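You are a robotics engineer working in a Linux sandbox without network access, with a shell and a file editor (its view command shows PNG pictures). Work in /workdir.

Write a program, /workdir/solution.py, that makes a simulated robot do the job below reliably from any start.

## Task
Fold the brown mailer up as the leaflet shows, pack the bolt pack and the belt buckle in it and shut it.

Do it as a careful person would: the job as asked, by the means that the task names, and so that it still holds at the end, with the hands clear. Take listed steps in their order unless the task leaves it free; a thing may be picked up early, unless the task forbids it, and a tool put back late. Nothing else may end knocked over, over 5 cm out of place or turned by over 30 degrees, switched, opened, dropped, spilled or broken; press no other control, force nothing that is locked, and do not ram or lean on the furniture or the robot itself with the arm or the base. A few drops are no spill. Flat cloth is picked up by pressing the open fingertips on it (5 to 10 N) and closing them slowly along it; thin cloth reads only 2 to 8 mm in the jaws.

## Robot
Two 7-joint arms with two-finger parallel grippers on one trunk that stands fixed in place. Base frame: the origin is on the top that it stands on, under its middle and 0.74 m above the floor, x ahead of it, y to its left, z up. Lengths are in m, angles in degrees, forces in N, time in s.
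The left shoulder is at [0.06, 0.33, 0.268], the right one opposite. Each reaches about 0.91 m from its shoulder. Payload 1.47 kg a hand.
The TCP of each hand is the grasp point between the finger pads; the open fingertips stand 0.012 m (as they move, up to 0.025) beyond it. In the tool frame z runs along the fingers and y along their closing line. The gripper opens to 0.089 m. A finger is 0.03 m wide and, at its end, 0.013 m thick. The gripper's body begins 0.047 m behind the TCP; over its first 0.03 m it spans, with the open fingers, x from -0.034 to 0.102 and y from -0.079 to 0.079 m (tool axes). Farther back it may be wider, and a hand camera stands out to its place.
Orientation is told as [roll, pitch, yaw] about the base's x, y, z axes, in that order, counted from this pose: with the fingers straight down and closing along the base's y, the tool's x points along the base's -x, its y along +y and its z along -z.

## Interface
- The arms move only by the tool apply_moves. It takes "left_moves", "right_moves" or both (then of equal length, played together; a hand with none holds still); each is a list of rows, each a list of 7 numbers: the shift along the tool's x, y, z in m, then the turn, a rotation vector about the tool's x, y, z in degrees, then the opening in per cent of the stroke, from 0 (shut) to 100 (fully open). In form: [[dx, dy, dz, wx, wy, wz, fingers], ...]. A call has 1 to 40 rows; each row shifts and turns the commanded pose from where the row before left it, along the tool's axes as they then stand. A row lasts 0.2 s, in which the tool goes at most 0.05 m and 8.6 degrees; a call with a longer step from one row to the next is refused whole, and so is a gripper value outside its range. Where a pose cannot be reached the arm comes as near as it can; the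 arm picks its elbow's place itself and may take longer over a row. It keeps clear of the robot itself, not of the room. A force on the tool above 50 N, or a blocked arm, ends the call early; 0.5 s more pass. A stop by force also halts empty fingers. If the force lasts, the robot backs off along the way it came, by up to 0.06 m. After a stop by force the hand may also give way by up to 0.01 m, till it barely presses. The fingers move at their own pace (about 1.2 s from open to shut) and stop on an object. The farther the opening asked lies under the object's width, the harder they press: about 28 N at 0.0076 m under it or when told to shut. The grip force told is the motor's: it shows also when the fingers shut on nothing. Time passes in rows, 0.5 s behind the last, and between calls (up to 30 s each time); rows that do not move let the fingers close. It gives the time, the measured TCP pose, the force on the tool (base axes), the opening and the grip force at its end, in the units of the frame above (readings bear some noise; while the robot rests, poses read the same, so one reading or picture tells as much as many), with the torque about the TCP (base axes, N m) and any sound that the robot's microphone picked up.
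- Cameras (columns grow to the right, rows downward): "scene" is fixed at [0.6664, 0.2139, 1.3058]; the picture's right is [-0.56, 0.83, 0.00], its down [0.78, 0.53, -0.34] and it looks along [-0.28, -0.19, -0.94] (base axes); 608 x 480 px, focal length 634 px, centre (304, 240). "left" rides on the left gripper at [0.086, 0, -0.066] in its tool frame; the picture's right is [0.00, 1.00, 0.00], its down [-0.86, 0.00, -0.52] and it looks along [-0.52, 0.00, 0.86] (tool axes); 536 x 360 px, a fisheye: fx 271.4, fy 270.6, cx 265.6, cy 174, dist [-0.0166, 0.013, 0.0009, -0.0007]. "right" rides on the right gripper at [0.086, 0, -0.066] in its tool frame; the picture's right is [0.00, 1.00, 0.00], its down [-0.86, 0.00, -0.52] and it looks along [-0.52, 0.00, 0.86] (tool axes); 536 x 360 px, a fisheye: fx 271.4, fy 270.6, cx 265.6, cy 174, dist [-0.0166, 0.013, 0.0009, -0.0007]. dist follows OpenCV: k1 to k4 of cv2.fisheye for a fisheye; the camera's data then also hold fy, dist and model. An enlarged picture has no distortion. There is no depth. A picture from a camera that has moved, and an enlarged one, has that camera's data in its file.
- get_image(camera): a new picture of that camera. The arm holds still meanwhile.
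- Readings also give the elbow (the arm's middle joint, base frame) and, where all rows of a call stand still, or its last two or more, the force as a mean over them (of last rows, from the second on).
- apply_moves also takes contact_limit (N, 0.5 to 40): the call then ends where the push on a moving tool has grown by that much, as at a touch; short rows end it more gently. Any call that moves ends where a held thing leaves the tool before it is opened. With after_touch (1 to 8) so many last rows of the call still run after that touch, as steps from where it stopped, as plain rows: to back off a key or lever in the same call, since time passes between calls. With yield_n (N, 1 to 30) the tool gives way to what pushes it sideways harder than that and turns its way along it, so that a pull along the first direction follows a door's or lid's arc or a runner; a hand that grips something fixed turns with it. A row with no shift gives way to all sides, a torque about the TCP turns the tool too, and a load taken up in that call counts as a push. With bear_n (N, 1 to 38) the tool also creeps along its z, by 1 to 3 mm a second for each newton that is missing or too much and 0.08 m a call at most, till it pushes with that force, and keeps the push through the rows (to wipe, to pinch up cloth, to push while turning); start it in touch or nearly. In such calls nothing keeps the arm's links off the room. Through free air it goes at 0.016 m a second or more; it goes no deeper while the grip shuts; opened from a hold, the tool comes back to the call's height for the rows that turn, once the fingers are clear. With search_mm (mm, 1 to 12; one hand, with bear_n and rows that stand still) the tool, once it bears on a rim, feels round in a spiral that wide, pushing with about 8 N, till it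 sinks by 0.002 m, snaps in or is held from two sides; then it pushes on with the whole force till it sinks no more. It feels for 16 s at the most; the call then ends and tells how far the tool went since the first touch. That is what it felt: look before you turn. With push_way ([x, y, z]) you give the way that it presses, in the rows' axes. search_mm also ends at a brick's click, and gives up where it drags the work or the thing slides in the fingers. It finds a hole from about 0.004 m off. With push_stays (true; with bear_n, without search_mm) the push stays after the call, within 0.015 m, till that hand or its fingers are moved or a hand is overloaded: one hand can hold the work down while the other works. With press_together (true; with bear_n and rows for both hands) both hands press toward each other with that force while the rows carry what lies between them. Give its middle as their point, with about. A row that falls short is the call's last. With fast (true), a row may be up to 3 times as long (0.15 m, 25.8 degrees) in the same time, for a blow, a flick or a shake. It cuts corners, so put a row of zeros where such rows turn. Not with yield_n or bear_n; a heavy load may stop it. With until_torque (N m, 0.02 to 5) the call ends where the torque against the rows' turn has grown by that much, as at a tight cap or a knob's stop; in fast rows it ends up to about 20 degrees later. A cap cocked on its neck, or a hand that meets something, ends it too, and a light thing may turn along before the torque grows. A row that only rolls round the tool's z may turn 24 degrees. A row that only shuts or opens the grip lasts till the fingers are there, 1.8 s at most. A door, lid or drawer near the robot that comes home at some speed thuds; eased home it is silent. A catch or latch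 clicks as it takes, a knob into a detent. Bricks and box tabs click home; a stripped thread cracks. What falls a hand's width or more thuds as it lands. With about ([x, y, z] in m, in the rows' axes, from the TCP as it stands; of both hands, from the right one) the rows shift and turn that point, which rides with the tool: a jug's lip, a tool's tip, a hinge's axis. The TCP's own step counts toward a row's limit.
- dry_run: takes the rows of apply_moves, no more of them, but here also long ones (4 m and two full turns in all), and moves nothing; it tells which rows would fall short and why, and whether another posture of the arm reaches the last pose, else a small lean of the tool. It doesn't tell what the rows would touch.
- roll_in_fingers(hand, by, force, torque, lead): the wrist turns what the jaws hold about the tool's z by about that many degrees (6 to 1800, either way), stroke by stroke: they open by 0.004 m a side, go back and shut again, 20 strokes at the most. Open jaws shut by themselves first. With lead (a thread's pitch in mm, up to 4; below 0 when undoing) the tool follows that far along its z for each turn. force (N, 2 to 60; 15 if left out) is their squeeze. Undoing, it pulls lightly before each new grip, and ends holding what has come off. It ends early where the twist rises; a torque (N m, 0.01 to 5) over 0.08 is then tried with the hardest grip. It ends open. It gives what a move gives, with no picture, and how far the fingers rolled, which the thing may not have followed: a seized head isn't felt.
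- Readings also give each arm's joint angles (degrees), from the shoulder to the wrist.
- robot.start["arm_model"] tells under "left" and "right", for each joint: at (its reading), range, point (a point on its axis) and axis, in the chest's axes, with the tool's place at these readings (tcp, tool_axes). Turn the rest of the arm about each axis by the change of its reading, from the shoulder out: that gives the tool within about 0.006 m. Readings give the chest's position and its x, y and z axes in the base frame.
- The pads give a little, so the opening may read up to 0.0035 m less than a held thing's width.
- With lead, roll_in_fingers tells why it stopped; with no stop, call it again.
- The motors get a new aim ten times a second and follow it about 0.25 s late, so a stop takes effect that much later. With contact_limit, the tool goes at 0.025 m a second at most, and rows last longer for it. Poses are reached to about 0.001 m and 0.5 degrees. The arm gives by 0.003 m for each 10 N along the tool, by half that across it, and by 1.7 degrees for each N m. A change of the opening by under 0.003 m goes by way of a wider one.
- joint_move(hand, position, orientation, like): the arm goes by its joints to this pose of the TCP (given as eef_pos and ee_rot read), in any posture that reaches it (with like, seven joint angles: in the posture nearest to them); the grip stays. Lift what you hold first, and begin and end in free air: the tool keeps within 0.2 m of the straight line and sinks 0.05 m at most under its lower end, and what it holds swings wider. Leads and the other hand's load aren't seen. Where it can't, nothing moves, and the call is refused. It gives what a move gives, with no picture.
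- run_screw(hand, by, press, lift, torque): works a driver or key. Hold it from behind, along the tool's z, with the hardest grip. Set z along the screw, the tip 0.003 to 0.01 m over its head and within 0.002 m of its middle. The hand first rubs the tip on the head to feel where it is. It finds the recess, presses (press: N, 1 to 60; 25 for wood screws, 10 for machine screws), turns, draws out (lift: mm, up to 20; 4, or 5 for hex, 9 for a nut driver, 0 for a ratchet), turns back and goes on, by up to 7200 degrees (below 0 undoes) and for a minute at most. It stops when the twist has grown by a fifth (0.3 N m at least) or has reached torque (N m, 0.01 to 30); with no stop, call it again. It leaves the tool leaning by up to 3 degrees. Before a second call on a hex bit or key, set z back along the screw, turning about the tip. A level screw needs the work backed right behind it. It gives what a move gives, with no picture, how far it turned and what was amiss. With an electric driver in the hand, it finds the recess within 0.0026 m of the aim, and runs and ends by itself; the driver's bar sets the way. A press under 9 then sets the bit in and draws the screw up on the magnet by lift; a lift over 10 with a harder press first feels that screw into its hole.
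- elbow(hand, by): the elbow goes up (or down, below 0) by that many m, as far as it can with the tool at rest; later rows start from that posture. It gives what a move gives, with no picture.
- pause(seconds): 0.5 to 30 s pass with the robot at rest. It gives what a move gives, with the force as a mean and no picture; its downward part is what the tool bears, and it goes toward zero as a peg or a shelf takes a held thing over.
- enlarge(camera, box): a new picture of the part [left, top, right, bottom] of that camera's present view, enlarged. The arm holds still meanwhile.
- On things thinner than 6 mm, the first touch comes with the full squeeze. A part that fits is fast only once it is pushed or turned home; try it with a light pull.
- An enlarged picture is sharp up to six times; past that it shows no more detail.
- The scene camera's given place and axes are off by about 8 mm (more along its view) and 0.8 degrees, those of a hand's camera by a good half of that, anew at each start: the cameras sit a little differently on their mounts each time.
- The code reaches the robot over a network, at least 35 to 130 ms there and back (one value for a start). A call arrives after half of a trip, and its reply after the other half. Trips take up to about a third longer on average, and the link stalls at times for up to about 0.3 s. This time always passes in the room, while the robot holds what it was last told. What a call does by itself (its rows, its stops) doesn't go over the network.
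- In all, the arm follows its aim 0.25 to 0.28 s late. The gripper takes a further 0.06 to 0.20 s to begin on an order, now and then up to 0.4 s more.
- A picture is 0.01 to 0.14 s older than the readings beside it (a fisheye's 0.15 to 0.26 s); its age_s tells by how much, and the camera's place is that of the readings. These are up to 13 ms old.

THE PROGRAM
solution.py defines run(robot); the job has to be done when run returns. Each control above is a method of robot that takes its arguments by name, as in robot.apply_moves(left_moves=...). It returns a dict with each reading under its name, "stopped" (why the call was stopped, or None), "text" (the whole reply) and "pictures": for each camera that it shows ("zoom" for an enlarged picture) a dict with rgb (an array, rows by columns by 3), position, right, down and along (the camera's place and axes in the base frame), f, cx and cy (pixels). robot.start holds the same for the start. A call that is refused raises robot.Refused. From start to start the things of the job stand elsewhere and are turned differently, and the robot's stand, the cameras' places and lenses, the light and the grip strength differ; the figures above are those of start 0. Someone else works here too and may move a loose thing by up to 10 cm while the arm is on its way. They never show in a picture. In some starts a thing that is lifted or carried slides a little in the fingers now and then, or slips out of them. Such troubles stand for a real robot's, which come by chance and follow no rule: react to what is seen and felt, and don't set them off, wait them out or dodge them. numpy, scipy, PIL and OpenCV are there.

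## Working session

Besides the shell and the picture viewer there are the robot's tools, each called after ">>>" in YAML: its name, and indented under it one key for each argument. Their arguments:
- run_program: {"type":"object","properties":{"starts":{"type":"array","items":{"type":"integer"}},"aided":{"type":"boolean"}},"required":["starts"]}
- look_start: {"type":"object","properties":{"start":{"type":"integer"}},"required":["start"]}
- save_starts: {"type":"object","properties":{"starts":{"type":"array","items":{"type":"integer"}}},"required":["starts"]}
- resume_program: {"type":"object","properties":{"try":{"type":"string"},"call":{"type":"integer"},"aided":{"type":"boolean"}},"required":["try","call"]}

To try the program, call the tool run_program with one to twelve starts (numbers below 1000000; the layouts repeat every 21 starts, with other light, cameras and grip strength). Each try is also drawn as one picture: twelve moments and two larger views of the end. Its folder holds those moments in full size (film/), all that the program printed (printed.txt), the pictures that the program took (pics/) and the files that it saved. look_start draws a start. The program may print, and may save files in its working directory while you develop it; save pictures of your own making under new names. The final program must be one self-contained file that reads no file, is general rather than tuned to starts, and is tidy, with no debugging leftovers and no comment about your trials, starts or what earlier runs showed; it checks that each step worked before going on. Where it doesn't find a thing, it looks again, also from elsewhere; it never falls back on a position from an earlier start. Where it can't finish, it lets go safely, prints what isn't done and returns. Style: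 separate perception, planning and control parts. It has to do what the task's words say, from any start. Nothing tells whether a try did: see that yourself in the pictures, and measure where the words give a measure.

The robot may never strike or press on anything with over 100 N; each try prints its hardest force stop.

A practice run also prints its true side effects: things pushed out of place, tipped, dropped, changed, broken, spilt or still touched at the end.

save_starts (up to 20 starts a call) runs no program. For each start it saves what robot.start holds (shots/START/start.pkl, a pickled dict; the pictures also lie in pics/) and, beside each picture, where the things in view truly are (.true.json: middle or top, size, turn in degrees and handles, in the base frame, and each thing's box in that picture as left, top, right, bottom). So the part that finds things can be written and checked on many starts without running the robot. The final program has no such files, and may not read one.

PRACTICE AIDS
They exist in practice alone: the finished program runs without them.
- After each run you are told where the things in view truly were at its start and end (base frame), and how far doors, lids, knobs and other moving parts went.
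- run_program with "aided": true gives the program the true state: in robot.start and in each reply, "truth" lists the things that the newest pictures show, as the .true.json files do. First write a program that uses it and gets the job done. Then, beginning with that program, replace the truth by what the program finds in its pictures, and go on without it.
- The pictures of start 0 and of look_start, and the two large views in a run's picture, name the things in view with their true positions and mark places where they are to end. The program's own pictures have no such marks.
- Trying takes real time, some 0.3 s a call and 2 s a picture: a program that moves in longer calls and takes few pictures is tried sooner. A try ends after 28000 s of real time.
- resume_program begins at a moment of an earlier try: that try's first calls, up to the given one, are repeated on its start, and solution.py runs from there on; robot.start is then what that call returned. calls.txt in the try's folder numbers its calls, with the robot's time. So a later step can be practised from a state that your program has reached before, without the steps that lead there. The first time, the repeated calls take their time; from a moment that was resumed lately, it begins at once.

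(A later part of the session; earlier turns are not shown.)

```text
truly, at the start (base frame, m): brown mailer middle [0.197, -0.045, 0.002], turned 60.0 degrees; bolt pack middle [0.203, -0.331, 0.009], turned -33.0 degrees; brown mailer inside top [0.194, -0.043, 0.003], turned 60.0 degrees; belt buckle middle [0.197, 0.354, 0.011], turned -173.0 degrees; brown mailer right inner wall middle [0.293, 0.124, 0.002], turned to 0.0 degrees (shut 90.0, open 0.0); brown mailer right wall top middle [0.276, 0.094, 0.002], turned to 0.0 degrees (shut 90.0, open 0.0); brown mailer right front ear middle [0.33, 0.012, 0.002], turned to -0.0 degrees (shut 90.0, open 0.0); brown mailer right outer wall middle [0.259, 0.064, 0.002], turned to -0.0 degrees (shut 90.0, open 0.0); brown mailer front wall middle [0.274, -0.088, 0.002], turned to 0.0 degrees (shut 90.0, open 0.0); brown mailer left front ear middle [0.216, -0.187, 0.002], turned to -0.0 degrees (shut 90.0, open 0.0); brown mailer right back ear middle [0.179, 0.098, 0.002], turned to -0.0 degrees (shut 90.0, open 0.0); brown mailer left outer wall middle [0.136, -0.153, 0.002], turned to -0.0 degrees (shut 90.0, open 0.0); brown mailer left wall top middle [0.118, -0.184, 0.002], turned to 0.0 degrees (shut 90.0, open 0.0); brown mailer left inner wall middle [0.101, -0.213, 0.002], turned to 0.0 degrees (shut 90.0, open 0.0); brown mailer right lid wing middle [0.098, 0.133, 0.002], turned to 0.0 degrees (shut 90.0, open 0.0); brown mailer back wall middle [0.121, -0.001, 0.002], turned to -0.0 degrees (shut 90.0, open 0.0)
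truly, at the end (base frame, m): brown mailer middle [0.291, -0.067, 0.002], turned -61.0 degrees; bolt pack middle [0.312, -0.088, 0.012], turned -152.0 degrees; brown mailer inside top [0.295, -0.065, 0.003], turned -61.0 degrees; belt buckle middle [0.28, -0.04, 0.014], turned -150.0 degrees; brown mailer right wall top middle [0.334, -0.146, 0.064], turned to 91.8 degrees (shut 90.0, open 0.0); brown mailer right outer wall middle [0.336, -0.149, 0.033], turned to 89.5 degrees (shut 90.0, open 0.0); brown mailer right lid wing middle [0.332, -0.132, 0.042], turned to 103.3 degrees (shut 90.0, open 0.0); brown mailer right inner wall middle [0.333, -0.143, 0.033], turned to 87.5 degrees (shut 90.0, open 0.0); brown mailer lid middle [0.296, -0.064, 0.065], turned to 93.0 degrees (shut 90.0, open 0.0); brown mailer back wall middle [0.343, -0.039, 0.033], turned to 86.3 degrees (shut 90.0, open 0.0); brown mailer tuck flap middle [0.246, -0.091, 0.038], turned to 85.8 degrees (shut 90.0, open 0.0); brown mailer front wall middle [0.24, -0.094, 0.033], turned to 87.2 degrees (shut 90.0, open 0.0); brown mailer left back ear middle [0.278, 0.028, 0.033], turned to 89.5 degrees (shut 90.0, open 0.0); memory key middle [0.28, -0.519, 0.014], turned 82.0 degrees; brown mailer left wall top middle [0.248, 0.013, 0.064], turned to 91.5 degrees (shut 90.0, open 0.0); brown mailer left lid wing middle [0.259, 0.003, 0.042], turned to 102.8 degrees (shut 90.0, open 0.0)
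truly, parts that move: brown mailer right inner wall turns from 90 (shut) to 0 (open) degrees: 0 at the start, 0 to 109.5 on the way, 87.5 at the end; brown mailer right wall top turns from 90 (shut) to 0 (open) degrees: 0 at the start, 0 to 99.2 on the way, 91.8 at the end; brown mailer right front ear turns from 90 (shut) to 0 (open) degrees: -0 at the start, -0 to 152.2 on the way, 89.5 at the end; brown mailer right outer wall turns from 90 (shut) to 0 (open) degrees: -0 at the start, -0 to 90.4 on the way, 89.5 at the end; brown mailer front wall turns from 90 (shut) to 0 (open) degrees: 0 at the start, -2 to 129.5 on the way, 87.2 at the end; brown mailer left front ear turns from 90 (shut) to 0 (open) degrees: -0 at the start, -0 to 152.1 on the way, 89.5 at the end; brown mailer right back ear turns from 90 (shut) to 0 (open) degrees: -0 at the start, -26 to 148.2 on the way, 89.5 at the end; brown mailer left outer wall turns from 90 (shut) to 0 (open) degrees: -0 at the start, -0.8 to 90.4 on the way, 89.5 at the end
The mailer is folded, packed and shut.

start 93: the program ran to its end; ended at 1063 s after 483 calls; force stops 0; side effects: none; picture: runs/063_start93/film.png
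truly, at the start (base frame, m): brown mailer middle [0.216, 0.113, 0.002], turned 118.0 degrees; bolt pack middle [0.195, -0.317, 0.009], turned 159.0 degrees; brown mailer inside top [0.212, 0.111, 0.003], turned 118.0 degrees; belt buckle middle [0.274, 0.394, 0.011], turned 89.0 degrees; safety goggles middle [-0.036, 0.75, 0.328], turned 90.0 degrees; brown mailer left front ear middle [0.346, 0.051, 0.002], turned to -0.0 degrees (shut 90.0, open 0.0); brown mailer left inner wall middle [0.306, -0.059, 0.002], turned to 0.0 degrees (shut 90.0, open 0.0); brown mailer left wall top middle [0.29, -0.029, 0.002], turned to 0.0 degrees (shut 90.0, open 0.0); brown mailer left outer wall middle [0.274, 0.002, 0.002], turned to -0.0 degrees (shut 90.0, open 0.0); brown mailer front wall middle [0.294, 0.153, 0.002], turned to 0.0 degrees (shut 90.0, open 0.0); brown mailer left back ear middle [0.192, -0.029, 0.002], turned to 0.0 degrees (shut 90.0, open 0.0); brown mailer back wall middle [0.138, 0.072, 0.002], turned to -0.0 degrees (shut 90.0, open 0.0); brown mailer left lid wing middle [0.11, -0.061, 0.002], turned to 0.0 degrees (shut 90.0, open 0.0); brown mailer right front ear middle [0.24, 0.255, 0.002], turned to -0.0 degrees (shut 90.0, open 0.0)
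truly, at the end (base frame, m): brown mailer middle [0.29, -0.084, 0.002], turned -64.0 degrees; bolt pack middle [0.308, -0.105, 0.012], turned -156.0 degrees; belt buckle middle [0.28, -0.057, 0.014], turned -153.0 degrees; brown mailer right wall top middle [0.33, -0.165, 0.064], turned to 91.8 degrees (shut 90.0, open 0.0); memory key middle [0.28, -0.419, 0.014], turned 82.0 degrees; brown mailer right outer wall middle [0.332, -0.168, 0.033], turned to 89.5 degrees (shut 90.0, open 0.0); memory key middle [0.28, -0.477, 0.014], turned 86.0 degrees; brown mailer right lid wing middle [0.327, -0.152, 0.046], turned to 103.3 degrees (shut 90.0, open 0.0); brown mailer right inner wall middle [0.328, -0.162, 0.033], turned to 87.6 degrees (shut 90.0, open 0.0); memory key middle [0.28, -0.535, 0.014], turned 90.0 degrees; switch slider middle [0.205, -0.419, 0.017], turned 102.0 degrees; switch slider middle [0.205, -0.477, 0.017], turned 96.0 degrees; brown mailer lid middle [0.295, -0.082, 0.068], turned to 89.6 degrees (shut 90.0, open 0.0); brown mailer left back ear middle [0.281, 0.011, 0.033], turned to 89.5 degrees (shut 90.0, open 0.0); brown mailer tuck flap middle [0.244, -0.107, 0.044], turned to 88.6 degrees (shut 90.0, open 0.0); switch slider middle [0.205, -0.535, 0.017], turned 90.0 degrees
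truly, parts that move: brown mailer left front ear turns from 90 (shut) to 0 (open) degrees: -0 at the start, -0 to 151.6 on the way, 89.5 at the end; brown mailer left inner wall turns from 90 (shut) to 0 (open) degrees: 0 at the start, 0 to 109.4 on the way, 87.5 at the end; brown mailer left wall top turns from 90 (shut) to 0 (open) degrees: 0 at the start, 0 to 98.7 on the way, 91.9 at the end; brown mailer left outer wall turns from 90 (shut) to 0 (open) degrees: -0 at the start, -2.2 to 90.4 on the way, 89.5 at the end; brown mailer front wall turns from 90 (shut) to 0 (open) degrees: 0 at the start, -2.7 to 129.4 on the way, 87.2 at the end; brown mailer left back ear turns from 90 (shut) to 0 (open) degrees: 0 at the start, -12.1 to 147.7 on the way, 89.5 at the end; brown mailer back wall turns from 90 (shut) to 0 (open) degrees: -0 at the start, -0.6 to 147.4 on the way, 86.5 at the end; brown mailer left lid wing turns from 90 (shut) to 0 (open) degrees: 0 at the start, -2.9 to 172 on the way, 102.9 at the end
The mailer is folded, packed and shut.

start 94: the program ran to its end; ended at 1117 s after 483 calls; force stops 0; side effects: none; picture: runs/063_start94/film.png
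truly, at the start (base frame, m): brown mailer middle [0.235, -0.067, 0.002], turned 105.0 degrees; bolt pack middle [0.194, -0.363, 0.009], turned 16.0 degrees; brown mailer inside top [0.231, -0.068, 0.003], turned 105.0 degrees; belt buckle middle [0.225, 0.334, 0.011], turned -168.0 degrees; brown mailer left inner wall middle [0.285, -0.254, 0.002], turned to 0.0 degrees (shut 90.0, open 0.0); brown mailer left wall top middle [0.277, -0.221, 0.002], turned to 0.0 degrees (shut 90.0, open 0.0); brown mailer left front ear middle [0.348, -0.155, 0.002], turned to -0.0 degrees (shut 90.0, open 0.0); brown mailer left outer wall middle [0.267, -0.187, 0.002], turned to -0.0 degrees (shut 90.0, open 0.0); brown mailer left back ear middle [0.181, -0.2, 0.002], turned to 0.0 degrees (shut 90.0, open 0.0); memory key middle [0.28, -0.569, 0.014], turned 82.0 degrees; brown mailer front wall middle [0.319, -0.044, 0.002], turned to 0.0 degrees (shut 90.0, open 0.0); switch slider middle [0.205, -0.569, 0.017], turned 102.0 degrees; memory key middle [0.28, -0.627, 0.014], turned 86.0 degrees; brown mailer left lid wing middle [0.094, -0.214, 0.002], turned to 0.0 degrees (shut 90.0, open 0.0); safety goggles middle [-0.04, 0.6, 0.328], turned 90.0 degrees; brown mailer back wall middle [0.15, -0.09, 0.002], turned to -0.0 degrees (shut 90.0, open 0.0)
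truly, at the end (base frame, m): brown mailer middle [0.285, -0.069, 0.002], turned -62.0 degrees; bolt pack middle [0.304, -0.091, 0.012], turned -154.0 degrees; brown mailer inside top [0.289, -0.068, 0.003], turned -62.0 degrees; belt buckle middle [0.277, -0.041, 0.014], turned -151.0 degrees; brown mailer right wall top middle [0.327, -0.149, 0.065], turned to 90.5 degrees (shut 90.0, open 0.0); brown mailer right outer wall middle [0.329, -0.152, 0.033], turned to 89.5 degrees (shut 90.0, open 0.0); brown mailer right lid wing middle [0.324, -0.135, 0.045], turned to 103.3 degrees (shut 90.0, open 0.0); brown mailer right inner wall middle [0.326, -0.146, 0.034], turned to 88.9 degrees (shut 90.0, open 0.0); brown mailer lid middle [0.29, -0.067, 0.068], turned to 89.9 degrees (shut 90.0, open 0.0); brown mailer back wall middle [0.337, -0.042, 0.033], turned to 86.3 degrees (shut 90.0, open 0.0); brown mailer tuck flap middle [0.24, -0.094, 0.044], turned to 88.4 degrees (shut 90.0, open 0.0); brown mailer front wall middle [0.234, -0.097, 0.033], turned to 87.5 degrees (shut 90.0, open 0.0); brown mailer left back ear middle [0.272, 0.026, 0.033], turned to 89.5 degrees (shut 90.0, open 0.0); brown mailer left wall top middle [0.243, 0.01, 0.064], turned to 91.9 degrees (shut 90.0, open 0.0); brown mailer left lid wing middle [0.253, 0.0, 0.045], turned to 102.8 degrees (shut 90.0, open 0.0); brown mailer left outer wall middle [0.241, 0.013, 0.033], turned to 89.5 degrees (shut 90.0, open 0.0)
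truly, parts that move: brown mailer left inner wall turns from 90 (shut) to 0 (open) degrees: 0 at the start, 0 to 109.1 on the way, 87.5 at the end; brown mailer left wall top turns from 90 (shut) to 0 (open) degrees: 0 at the start, 0 to 97.9 on the way, 91.9 at the end; brown mailer left front ear turns from 90 (shut) to 0 (open) degrees: -0 at the start, -0 to 151.9 on the way, 89.5 at the end; brown mailer left outer wall turns from 90 (shut) to 0 (open) degrees: -0 at the start, -0 to 90.4 on the way, 89.5 at the end; brown mailer left back ear turns from 90 (shut) to 0 (open) degrees: 0 at the start, -10.8 to 146.9 on the way, 89.5 at the end; brown mailer front wall turns from 90 (shut) to 0 (open) degrees: 0 at the start, -2.5 to 129.8 on the way, 87.5 at the end; brown mailer left lid wing turns from 90 (shut) to 0 (open) degrees: 0 at the start, -3.9 to 172 on the way, 102.8 at the end; brown mailer back wall turns from 90 (shut) to 0 (open) degrees: -0 at the start, -0.4 to 146.7 on the way, 86.3 at the end
The mailer is folded, packed and shut.

start 95: the program ran to its end; ended at 1020 s after 478 calls; force stops 0; side effects: none; picture: runs/063_start95/film.png
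truly, at the start (base frame, m): brown mailer middle [0.238, 0.043, 0.002], turned 63.0 degrees; bolt pack middle [0.139, -0.243, 0.009], turned 129.0 degrees; brown mailer inside top [0.234, 0.045, 0.003], turned 63.0 degrees; belt buckle middle [0.179, 0.375, 0.011], turned -35.0 degrees; brown mailer front wall middle [0.316, 0.003, 0.002], turned to 0.0 degrees (shut 90.0, open 0.0); brown mailer right front ear middle [0.367, 0.106, 0.002], turned to -0.0 degrees (shut 90.0, open 0.0); brown mailer left front ear middle [0.262, -0.099, 0.002], turned to -0.0 degrees (shut 90.0, open 0.0); brown mailer right inner wall middle [0.326, 0.216, 0.002], turned to 0.0 degrees (shut 90.0, open 0.0); brown mailer right wall top middle [0.311, 0.185, 0.002], turned to 0.0 degrees (shut 90.0, open 0.0); brown mailer right outer wall middle [0.295, 0.154, 0.002], turned to -0.0 degrees (shut 90.0, open 0.0); brown mailer right back ear middle [0.213, 0.185, 0.002], turned to 0.0 degrees (shut 90.0, open 0.0); brown mailer left outer wall middle [0.181, -0.068, 0.002], turned to -0.0 degrees (shut 90.0, open 0.0); brown mailer left wall top middle [0.165, -0.099, 0.002], turned to 0.0 degrees (shut 90.0, open 0.0); brown mailer left inner wall middle [0.149, -0.13, 0.002], turned to 0.0 degrees (shut 90.0, open 0.0); brown mailer back wall middle [0.159, 0.083, 0.002], turned to -0.0 degrees (shut 90.0, open 0.0); brown mailer right lid wing middle [0.13, 0.217, 0.002], turned to 0.0 degrees (shut 90.0, open 0.0)
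truly, at the end (base frame, m): brown mailer middle [0.288, -0.07, 0.002], turned -61.0 degrees; bolt pack middle [0.308, -0.09, 0.012], turned -153.0 degrees; belt buckle middle [0.279, -0.039, 0.014], turned -149.0 degrees; memory key middle [0.28, -0.419, 0.014], turned 82.0 degrees; brown mailer right wall top middle [0.331, -0.149, 0.065], turned to 89.5 degrees (shut 90.0, open 0.0); memory key middle [0.28, -0.477, 0.014], turned 86.0 degrees; brown mailer right outer wall middle [0.333, -0.152, 0.033], turned to 89.5 degrees (shut 90.0, open 0.0); brown mailer right back ear middle [0.361, -0.133, 0.033], turned to 89.5 degrees (shut 90.0, open 0.0); brown mailer right lid wing middle [0.329, -0.135, 0.046], turned to 103.3 degrees (shut 90.0, open 0.0); brown mailer right inner wall middle [0.33, -0.146, 0.034], turned to 89.8 degrees (shut 90.0, open 0.0); memory key middle [0.28, -0.535, 0.014], turned 90.0 degrees; switch slider middle [0.205, -0.419, 0.017], turned 102.0 degrees; switch slider middle [0.205, -0.477, 0.017], turned 96.0 degrees; brown mailer left back ear middle [0.275, 0.026, 0.033], turned to 89.5 degrees (shut 90.0, open 0.0); brown mailer lid middle [0.294, -0.067, 0.068], turned to 90.4 degrees (shut 90.0, open 0.0); brown mailer left wall top middle [0.245, 0.01, 0.064], turned to 91.6 degrees (shut 90.0, open 0.0)
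truly, parts that move: brown mailer front wall turns from 90 (shut) to 0 (open) degrees: 0 at the start, -2.1 to 129.9 on the way, 87.7 at the end; brown mailer right front ear turns from 90 (shut) to 0 (open) degrees: -0 at the start, -0 to 153.1 on the way, 89.5 at the end; brown mailer left front ear turns from 90 (shut) to 0 (open) degrees: -0 at the start, -0 to 152.5 on the way, 89.5 at the end; brown mailer right inner wall turns from 90 (shut) to 0 (open) degrees: 0 at the start, 0 to 109.2 on the way, 89.8 at the end; brown mailer right wall top turns from 90 (shut) to 0 (open) degrees: 0 at the start, 0 to 98.8 on the way, 89.5 at the end; brown mailer right outer wall turns from 90 (shut) to 0 (open) degrees: -0 at the start, -0 to 90.5 on the way, 89.5 at the end; brown mailer right back ear turns from 90 (shut) to 0 (open) degrees: 0 at the start, -21.1 to 149.1 on the way, 89.5 at the end; brown mailer left outer wall turns from 90 (shut) to 0 (open) degrees: -0 at the start, -2.1 to 90.5 on the way, 89.5 at the end
Trouble in packing the belt buckle: the right arm did not get through: stopped in row 27 (right hand): the held thing left the tool; the commanded pose is now the measured one
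The mailer is folded, packed and shut.
```

View /workdir/runs/063_start85/film.png

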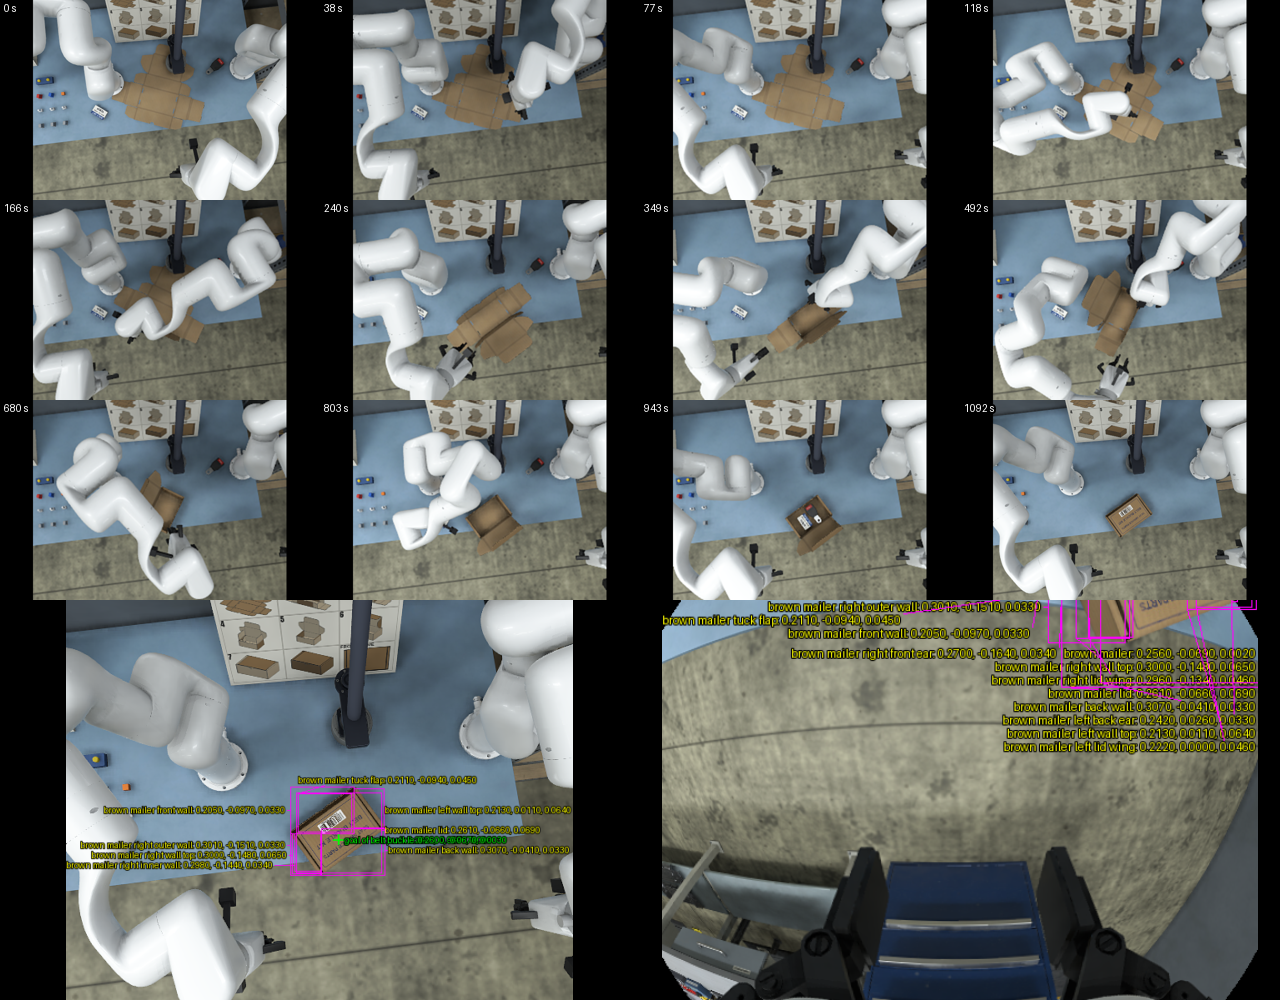

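```bash
cd /workdir && ls runs/063_start85 runs/063_start85/film && cp solution.py dev/solution_063.py; grep -n "Trouble" -B0 runs/063_*/printed.txt | cut -c1-160; head -c 1500 runs/063_start84/calls.txt
```

```text
runs/063_start85:
calls.txt
film
film.png
pics
printed.txt
solution.py

runs/063_start85/film:
00_0s.png
01_38s.png
02_77s.png
03_118s.png
04_166s.png
05_240s.png
06_349s.png
07_492s.png
08_680s.png
09_803s.png
10_943s.png
11_1092s.png
runs/063_start84/printed.txt:1:Trouble in folding the first wing: the right hand has not got the wing on the lid
--
runs/063_start87/printed.txt:1:Trouble in packing the bolt pack: the right hand has not got the bolt pack
--
runs/063_start95/printed.txt:1:Trouble in packing the belt buckle: the right arm did not get through: stopped in row 27 (right hand): the held thing left the to
1 1.5 s joint_move
2 2.7 s pause
3 3.0 s get_image
4 7.6 s joint_move
5 8.7 s pause
6 8.8 s get_image
7 11.6 s joint_move
8 12.8 s pause
9 13.0 s get_image
10 15.2 s joint_move
11 16.4 s pause
12 16.5 s get_image
13 19.6 s joint_move
14 20.7 s pause
15 20.8 s get_image
16 26.4 s joint_move
17 30.8 s joint_move
18 31.9 s pause
19 32.0 s get_image
20 35.2 s joint_move
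21 36.3 s pause
22 36.5 s get_image
23 38.8 s joint_move
24 40.0 s pause
25 40.1 s get_image
26 43.2 s joint_move
27 44.3 s pause
28 44.5 s get_image
29 50.4 s joint_move
30 53.4 s joint_move
31 54.5 s pause
32 54.6 s get_image
33 57.1 s joint_move
34 60.8 s joint_move
35 62.0 s pause
36 62.1 s get_image
37 65.6 s joint_move
38 67.9 s joint_move
39 69.0 s pause
40 69.1 s get_image
41 73.3 s joint_move
42 74.5 s joint_move
43 75.7 s joint_move
44 76.8 s joint_move
45 76.9 s dry_run
46 78.9 s apply_moves
47 80.3 s apply_moves
48 84.0 s apply_moves
49 85.6 s apply_moves
50 88.2 s joint_move
51 90.1 s joint_move
52 91.4 s pause
53 91.7 s get_image
54 95.7 s joint_move
55 97.4 s apply_moves
56 97.5 s dry_run
57 101.2 s apply_moves
58 102.9 s apply_moves
59 109.8 s apply_moves
60 112.4 s apply_moves
61 116.4 s apply_moves
62 118.3 s joint_move
63 119.4 s pause
64 119.5 s get_image
65 121.7 s joint_move
66 124.4 s joint_move
67 125.5 s joint_move
68 126.9 s apply_moves
69 127.1 s dry_run
70 130.7 s apply_moves
71 132.6 s apply_moves
72 139.1 s apply_moves
73 141.9 s joint_move
74 143.0 s pause
75 143.2 s get_image
76 147
```

```bash
cd /workdir && sed -n '1,/^def pick_stroke/p' src/d_strokes.py; sed -n '/^def backstop_stroke/,$p' src/d_strokes.py
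```

```text
# ====================================================================== planning: the strokes
# A stroke is a dict of paths of the hand, in the order of their use. It is laid out in the mailer's frame for the
# side at +u; a mirrored frame gives the other side.

def slant(deg):
    """The direction in the v-z plane that rises by `deg` from +v."""
    return np.array([0, cos(deg), sin(deg)])


def on_front_wall(u, angle, reach):
    return np.array([u, -HALF_DEPTH, CARD / 2]) + reach * slant(180 - angle)


def on_lid(u, wall, lid, reach):
    """A point of the lid; `wall` and `lid` are the rise of the back wall and of the lid."""
    return np.array([u, HALF_DEPTH, CARD / 2]) + WALL * slant(wall) + reach * slant(lid)


def slide(start, goal, by, bulge=(0, 0)):
    """The frames of a mailer that slides from start to goal and turns by `by` on the way."""
    return [Frame(start.x + (goal.x - start.x) * f + bulge[0] * sin(180 * f),
                  start.y + (goal.y - start.y) * f + bulge[1] * sin(180 * f), start.yaw + by * f)
            for f in np.linspace(0, 1, 15)[1:]]


def work_place(room, side, shift):
    """Where the mailer stands while this side is worked on: its flap then overhangs the table's edge."""
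    if side > 0:
        return Frame(min(.29, room.front - .06), shift - .07, -60)
    return Frame(room.front - .092, shift - .085, 147)


def way_round(room, box, items):
    """The shift of the work places and the bulge of the slide to the first, such that the card keeps clear of the items."""
    outline = np.array([(*point, 0) for panel in PANELS.values() for a, b in zip(panel[3], panel[3][1:])
                        for point in np.linspace(a, b, 5)])
    low = outline[(np.abs(outline[:, 1]) < .12) & (outline[:, 0] < 0)]

    def merit(shift, bulge):
        first = work_place(room, 1, shift)
        swept = [frame.to_base(outline) for frame in slide(box, first, -((box.yaw - first.yaw) % 360), bulge)[3:]]
        swept = np.concatenate(swept + [work_place(room, -1, shift).to_base(low)])
        gap = min(np.linalg.norm(swept - item.frame.origin, axis=1).min() - item.size[0] / 2 for item in items)
        return min(gap, .025) - .2 * shift - .02 * np.linalg.norm(np.subtract(bulge, (.06, -.02)))
    return max(((shift, (x, y)) for shift in (0, .02, .04, .06) for x in (.03, .06) for y in (-.05, -.02, .01)), key=lambda w: merit(*w))


def parking(arm, width):
    return [Frame(0, 0, 0).hand((.45, -handedness(arm) * y, .25), UP, U, width) for y in (.36, .28)]


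def view_stroke(target, azimuth, elevation, distance, roll, width):
    """Sets the hand's camera off from the target by that bearing and distance, with the target clear of the fingers."""
    R = Frame(0, 0, 0).hand((0, 0, 0), bearing(azimuth, elevation + 17), bearing(azimuth, elevation - 73)).R
    R = turn(bearing(azimuth, elevation), roll) @ R
    return dict(view=[Hand(target + distance * bearing(azimuth, elevation) - R @ (.086, 0, -.066), R, width)])


def pinch_place(room, box):
    """Where the flat blank has to lie for its front wall to be pinched."""
    return Frame(room.front - .066, np.clip(box.y, -.12, .05), np.clip(box.yaw, 35, 50))


def drag_stroke(room, box, goal, u):
    """Sets the open fingertips on the flat blank at u and draws it towards the goal, as far as they stay over the table.

    The blank turns with fingers on a side wall; with fingers on its floor it only slides."""
    by = wrap(goal.yaw - box.yaw) if u else 0
    beyond = max(0, Frame(goal.x, goal.y, box.yaw + by).to_base(u * U)[0] - room.front + .06)
    hands = [frame.hand((u, 0, .009), UP, U if u else V, STROKE)
             for frame in [box] + slide(box, Frame(goal.x - beyond, goal.y, 0), by)]
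    return dict(approach=[hands[0].backed(.11), hands[0]], drag=hands)


def stroke_end(frame, path):
    """Where a thing ends that follows the hand along a level path."""
    spin = path[-1].R @ path[0].R.T
    x, y, _ = path[-1].p + spin @ (frame.origin - path[0].p)
    return Frame(x, y, frame.yaw + np.degrees(np.arctan2(spin[1, 0], spin[0, 0])))


def front_wall_stroke(box, skew, angle):
    """Pinches the front wall where it overhangs the table, and folds it from `angle` to well past upright."""
    def pinch(angle, width=0.):
        along = slant(180 - angle)
        return box.hand(on_front_wall(.06, angle, .036), along * cos(skew) + U * sin(skew), U * cos(skew) - along * sin(skew), width)
    start = pinch(angle, .03)
    return dict(approach=[start.backed(.06).shifted(.1 * UP), start.backed(.06), start],
                fold=[pinch(a) for a in np.linspace(angle, 130, 14)],
                ease=[pinch(a) for a in range(120, 79, -10)],
                leave=[pinch(80, .03), pinch(80, .03).backed(.09)])


def holder(box, angle, width=0., u=-.046, reach=.028, lean=22):
    """The hand that holds the mailer by its front wall and leans away from the side that is worked on."""
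    return box.hand(on_front_wall(u, angle, reach), slant(180 - angle) * cos(lean) - U * sin(lean), -U, width)


def carry_stroke(frames, angle, grip):
    """Grips the front wall, which stands at about `angle`, and slides the mailer through the frames."""
    start = holder(frames[0], 86, .05, **grip).shifted(frames[0].axes @ (0, -.04 * cos(angle), 0))
    end = holder(frames[-1], 86, .04, **grip)
    return dict(approach=[start.backed(.07), start],
                carry=[holder(frame, 90, **grip) for frame in frames],
                leave=[holder(frames[-1], 86, **grip), end, end.backed(.08)])


def lid_stroke(box, start, **ways):
    """Pinches the lid's wing and leads the back wall and the lid from `start` through these pairs of their angles."""
    def pinch(angles, width=0.):
        return box.hand(on_lid(.108, *angles, .072), U, slant(angles[1]), width)
    first, last = pinch(start, .04), pinch(ways['ease'][-1], .04)
    return dict(approach=[first.backed(.05).shifted(.08 * UP), first.backed(.05), first],
                **{name: [pinch(angles) for angles in way] for name, way in ways.items()}, leave=[last, last.backed(.06)])


def back_wall_stroke(box, wall, lid):
    """Folds the back wall as far as it goes, by way of the lid."""
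    return lid_stroke(box, (wall, lid), lift=np.linspace((wall, lid), (70, 70), 8),
                      fold=[(a, 75) for a in (80, 90, 100, 110, 120, 130, 140, 148, 154)],
                      ease=[(140, 73), (125, 68), (105, 62), (88, 55)])


def lid_tilt_stroke(box, wall, lid, upright):
    """Sets the back wall and the lid upright, or lays the lid back. The lid's crease springs back by about 28 degrees."""
    end, past = ((90, 88), (90, 118)) if upright else ((wall, wall - 38), (wall, wall - 66))
    return lid_stroke(box, (wall, lid), fold=np.linspace((wall, lid), past, 9), ease=np.linspace(past, end, 4))


def ear_stroke(box, out):
    """Sweeps the front (out = -1) or back (out = 1) ear round with the shut fingers, far past square."""
    def paddle(angle):
        rise, roll, swing = 36, 0, 0
        if out > 0:
            rise, roll = np.interp(angle, (50, 110), (29, 36)), np.interp(angle, (40, 80), (30, 0))
            swing = np.interp(angle, (0, 50, 100), (0, -15, 0))
        along, outward = bearing(-out * angle, 0), bearing(out * (90 - angle), 0)
        aim = bearing(swing, rise), slant(90 - roll)
        R = Frame(0, 0, 0).hand((0, 0, 0), *aim).R
        clear = CARD / 2 + .015 * abs(outward @ R[:, 0]) + .008 * abs(outward @ R[:, 1])
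        return box.hand(np.array([.09, out * HALF_DEPTH, .022 if out > 0 else .034]) + .038 * along + clear * outward, *aim)
    start = paddle(0).shifted(box.axes @ (0, out * .022, 0))
    return dict(approach=[start.shifted(box.axes @ (.07, 0, .05 * (out < 0))), start.shifted(box.axes @ (.05, 0, 0)), start],
                fold=[paddle(a) for a in (0, 20, 40, 60, 80, 100, 120, 135, 160 if out > 0 else 153)],
                leave=[paddle(120), paddle(90), paddle(90).shifted(box.axes @ (.075, 0, .01))])


def astride(box, u, z, pitch=90, width=.034):
    """The hand astride the side wall, told by the tip of its inner finger."""
    middle = np.array([u, 0, z]) - width / 2 * bearing(0, pitch + 90)
    return box.hand(middle, bearing(0, pitch) - np.interp(pitch, (45, 65), (0, .2)) * V, -V, width)


def wall_grip(box, z, width):
    return astride(box, .09 - width / 2, z, 90, width)


def side_wall_stroke(box, bent):
    """Scoops the side flap up, rolls it over the ears, and squeezes and draws its tabs into the floor's slots.

    A flap that is bent already is taken from above. The fingertip slides only under a light load, or it would curl."""
    def scoop(angle, pitch, width=0., reach=.112):
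        u, _, z = np.array([.0933, 0, CARD / 2]) + reach * bearing(0, angle) + .01 * bearing(0, angle - 90)
        return astride(box, u, z, pitch, width)

    def path(*points):
        return [astride(box, *p) for p in points]
    if bent:
        start = dict(approach=path((.14, .15, 50, .085), (.085, .078, 50, .085)),
                     lift=path((.036, .09, 50, .085), *np.linspace((.036, .09, 50, .085), (.077, .074, 60, .028), 12)))
    else:
        start = dict(approach=path((.26, .08, 42, 0), (.25, -.025, 42, 0), (.207, -.025, 42, 0)),
                     lift=[scoop(a, 42) for a in range(0, 61, 10)] + [scoop(75, 45, .034, .1), scoop(90, 55, .034, .082)]
                     + path((.092, .079, 62), (.083, .073, 65, .028)))
    return dict(**start, crease=path((.079, .066, 65, .022), (.081, .06, 65, .018)),
                ease=path((.081, .069, 62, .022), (.077, .073, 56, .028)),
                roll=path((.072, .071, 55, .034), (.068, .067, 55, .04), (.065, .058, 58, .04), (.063, .046, 68, .038),
                          (.063, .032, 85), (.064, .022)),
                squeeze=path((.072, .022, 90, .025), (.078, .024, 90, .019)) + [wall_grip(box, .029, .009), wall_grip(box, .033, .002)],
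                draw=[wall_grip(box, .018, .002)],
                release=[wall_grip(box, .022, .002), wall_grip(box, .022, .03), wall_grip(box, .085, .03)],
                press=path((.086, .085, 90, 0), (.086, .07, 90, 0), (.086, .055, 90, 0)),
                leave=path((.086, .1, 90, 0)))


def turn_stroke(box, frames):
    """Carries the mailer by its finished side wall."""
    def grip(frame, z=.04, width=0.):
        return frame.mirrored(box.side).hand((.09, -.01, z), UP, -V, width)
    return dict(approach=[grip(box, .12, .03), grip(box, width=.03)],
                carry=[grip(box)] + [grip(f, .044) for f in frames] + [grip(frames[-1])],
                leave=[grip(frames[-1], width=.03), grip(frames[-1], .13, .03)])


def tuck_stroke(box, wall, lid):
    """Pinches the tuck flap's end and folds it a little past square; it has to stay springy to hold the lid."""
    def pinch(angle, width=0.):
        along = slant(lid + angle)
        return box.hand(on_lid(.057, wall, lid, LID) + .027 * along, U + .2 * along, along, width)
    return dict(approach=[pinch(0, .08).backed(.1), pinch(0, .08)],
                fold=[pinch(a) for a in range(0, 111, 10)],
                ease=[pinch(a) for a in (95, 80, 65)],
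                leave=[pinch(65, .03), pinch(65, .03).backed(.1)])


def on_wing(wall, lid, angle, reach):
    """A point of the wing, and the direction in which the wing stands from its hinge."""
    across = U * cos(angle) + slant(lid + 90) * sin(angle)
    return on_lid(WING_HINGE, wall, lid, .066) + reach * across, across


def wing_bend_stroke(box, wall, lid):
    """Pinches the wing and bends it up."""
    def pinch(angle, width=0.):
        return box.hand(*on_wing(wall, lid, angle, .028), slant(lid), width)
    return dict(approach=[pinch(0, .06).backed(.08), pinch(0, .06)],
                fold=[pinch(a) for a in range(0, 81, 10)],
                ease=[pinch(60), pinch(45)],
                leave=[pinch(45, .03), pinch(45, .03).backed(.06)])


def wing_squeeze_stroke(box, wall, lid, lower):
    """Sweeps the wing over with one finger and squeezes it against the lid, so that it stays folded.

    With `lower`, the same grip then tips the lid forwards."""
    def sweep(angle):
        tip = on_wing(wall, lid, angle, .04)[0] + .003 * on_wing(wall, lid, angle - 90, 0)[1]
        return box.hand(tip - .03 * slant(lid + 90), U, slant(lid), .052)

    def squeeze(rise, width=0.):
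        tip = on_lid(.05, wall, rise, .066) + (.003 + .1 * width) * slant(rise + 90)
        return box.hand(tip, U + .3 * lower * slant(rise), slant(rise), width)
    rest = 125 if lower else lid
    return dict(approach=[sweep(15).backed(.05), sweep(15)],
                sweep=[sweep(a) for a in range(30, 141, 10)],
                squeeze=[squeeze(lid, .052), squeeze(lid)],
                lower=[squeeze(a) for a in np.linspace(lid, 148, 11) if lower],
                leave=[squeeze(136)] * lower + [squeeze(rest), squeeze(rest, .04), squeeze(rest, .04).backed(.1)])


def item_grip(item, frame, level, lean, way):
    """The shut hand on an item at that frame and level. The wrist leans along its length; the camera is at the end `way`."""
    height = level + .35 * item.size[2] + .012 * abs(sin(lean))
    tip = item.grip - .006 * sin(lean), 0, height
    return frame.hand(tip, bearing(0, 90 - lean), way * bearing(0, -lean), item.size[1]).opened(0.)


def pick_stroke(item, lean, way):
def backstop_stroke(box):
    """Sets the open fingertips behind the back wall."""
    stop = box.hand((-.02, HALF_DEPTH + .006, .03), slant(18), -UP, .07)
    return dict(approach=[stop.backed(.06), stop], leave=[stop.backed(.08)])


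def shut_stroke(box):
    """Straddles the ridge of lid and tuck flap, leads the flap in behind the front wall and presses the lid down."""
    def spanning(lid, clear, front, width):
        rear = on_lid(0, 89, lid, .05) + (CARD / 2 + clear) * slant(lid - 90)
        across = unit(front - rear)
        return box.hand((front - width / 2 * across) if front[2] > .07 else (rear + width / 2 * across), np.cross(across, U), U, width)

    def straddle(lid, tuck, clear, width):
        on_flap = on_lid(0, 89, lid, LID) + .036 * slant(lid + tuck) + CARD / 2 * slant(lid + tuck - 90)
        return spanning(lid, clear, on_flap, width)

    def press(lid):
        return spanning(lid, 0, np.array([0, -.06, .07]), .066)
    start = straddle(116, 52, .02, .085)
    return dict(approach=[start.backed(.06), start],
                lead=[straddle(*a) for a in ((125, 62, .02, .085), (133, 76, .014, .085), (139, 92, .008, .078),
                                             (144, 104, .004, .07), (149, 112, 0, .062), (154, 110, 0, .062), (158, 107, 0, .062))],
                press=[press(164), press(173), press(179)],
                leave=[press(179).backed(.08)])
```

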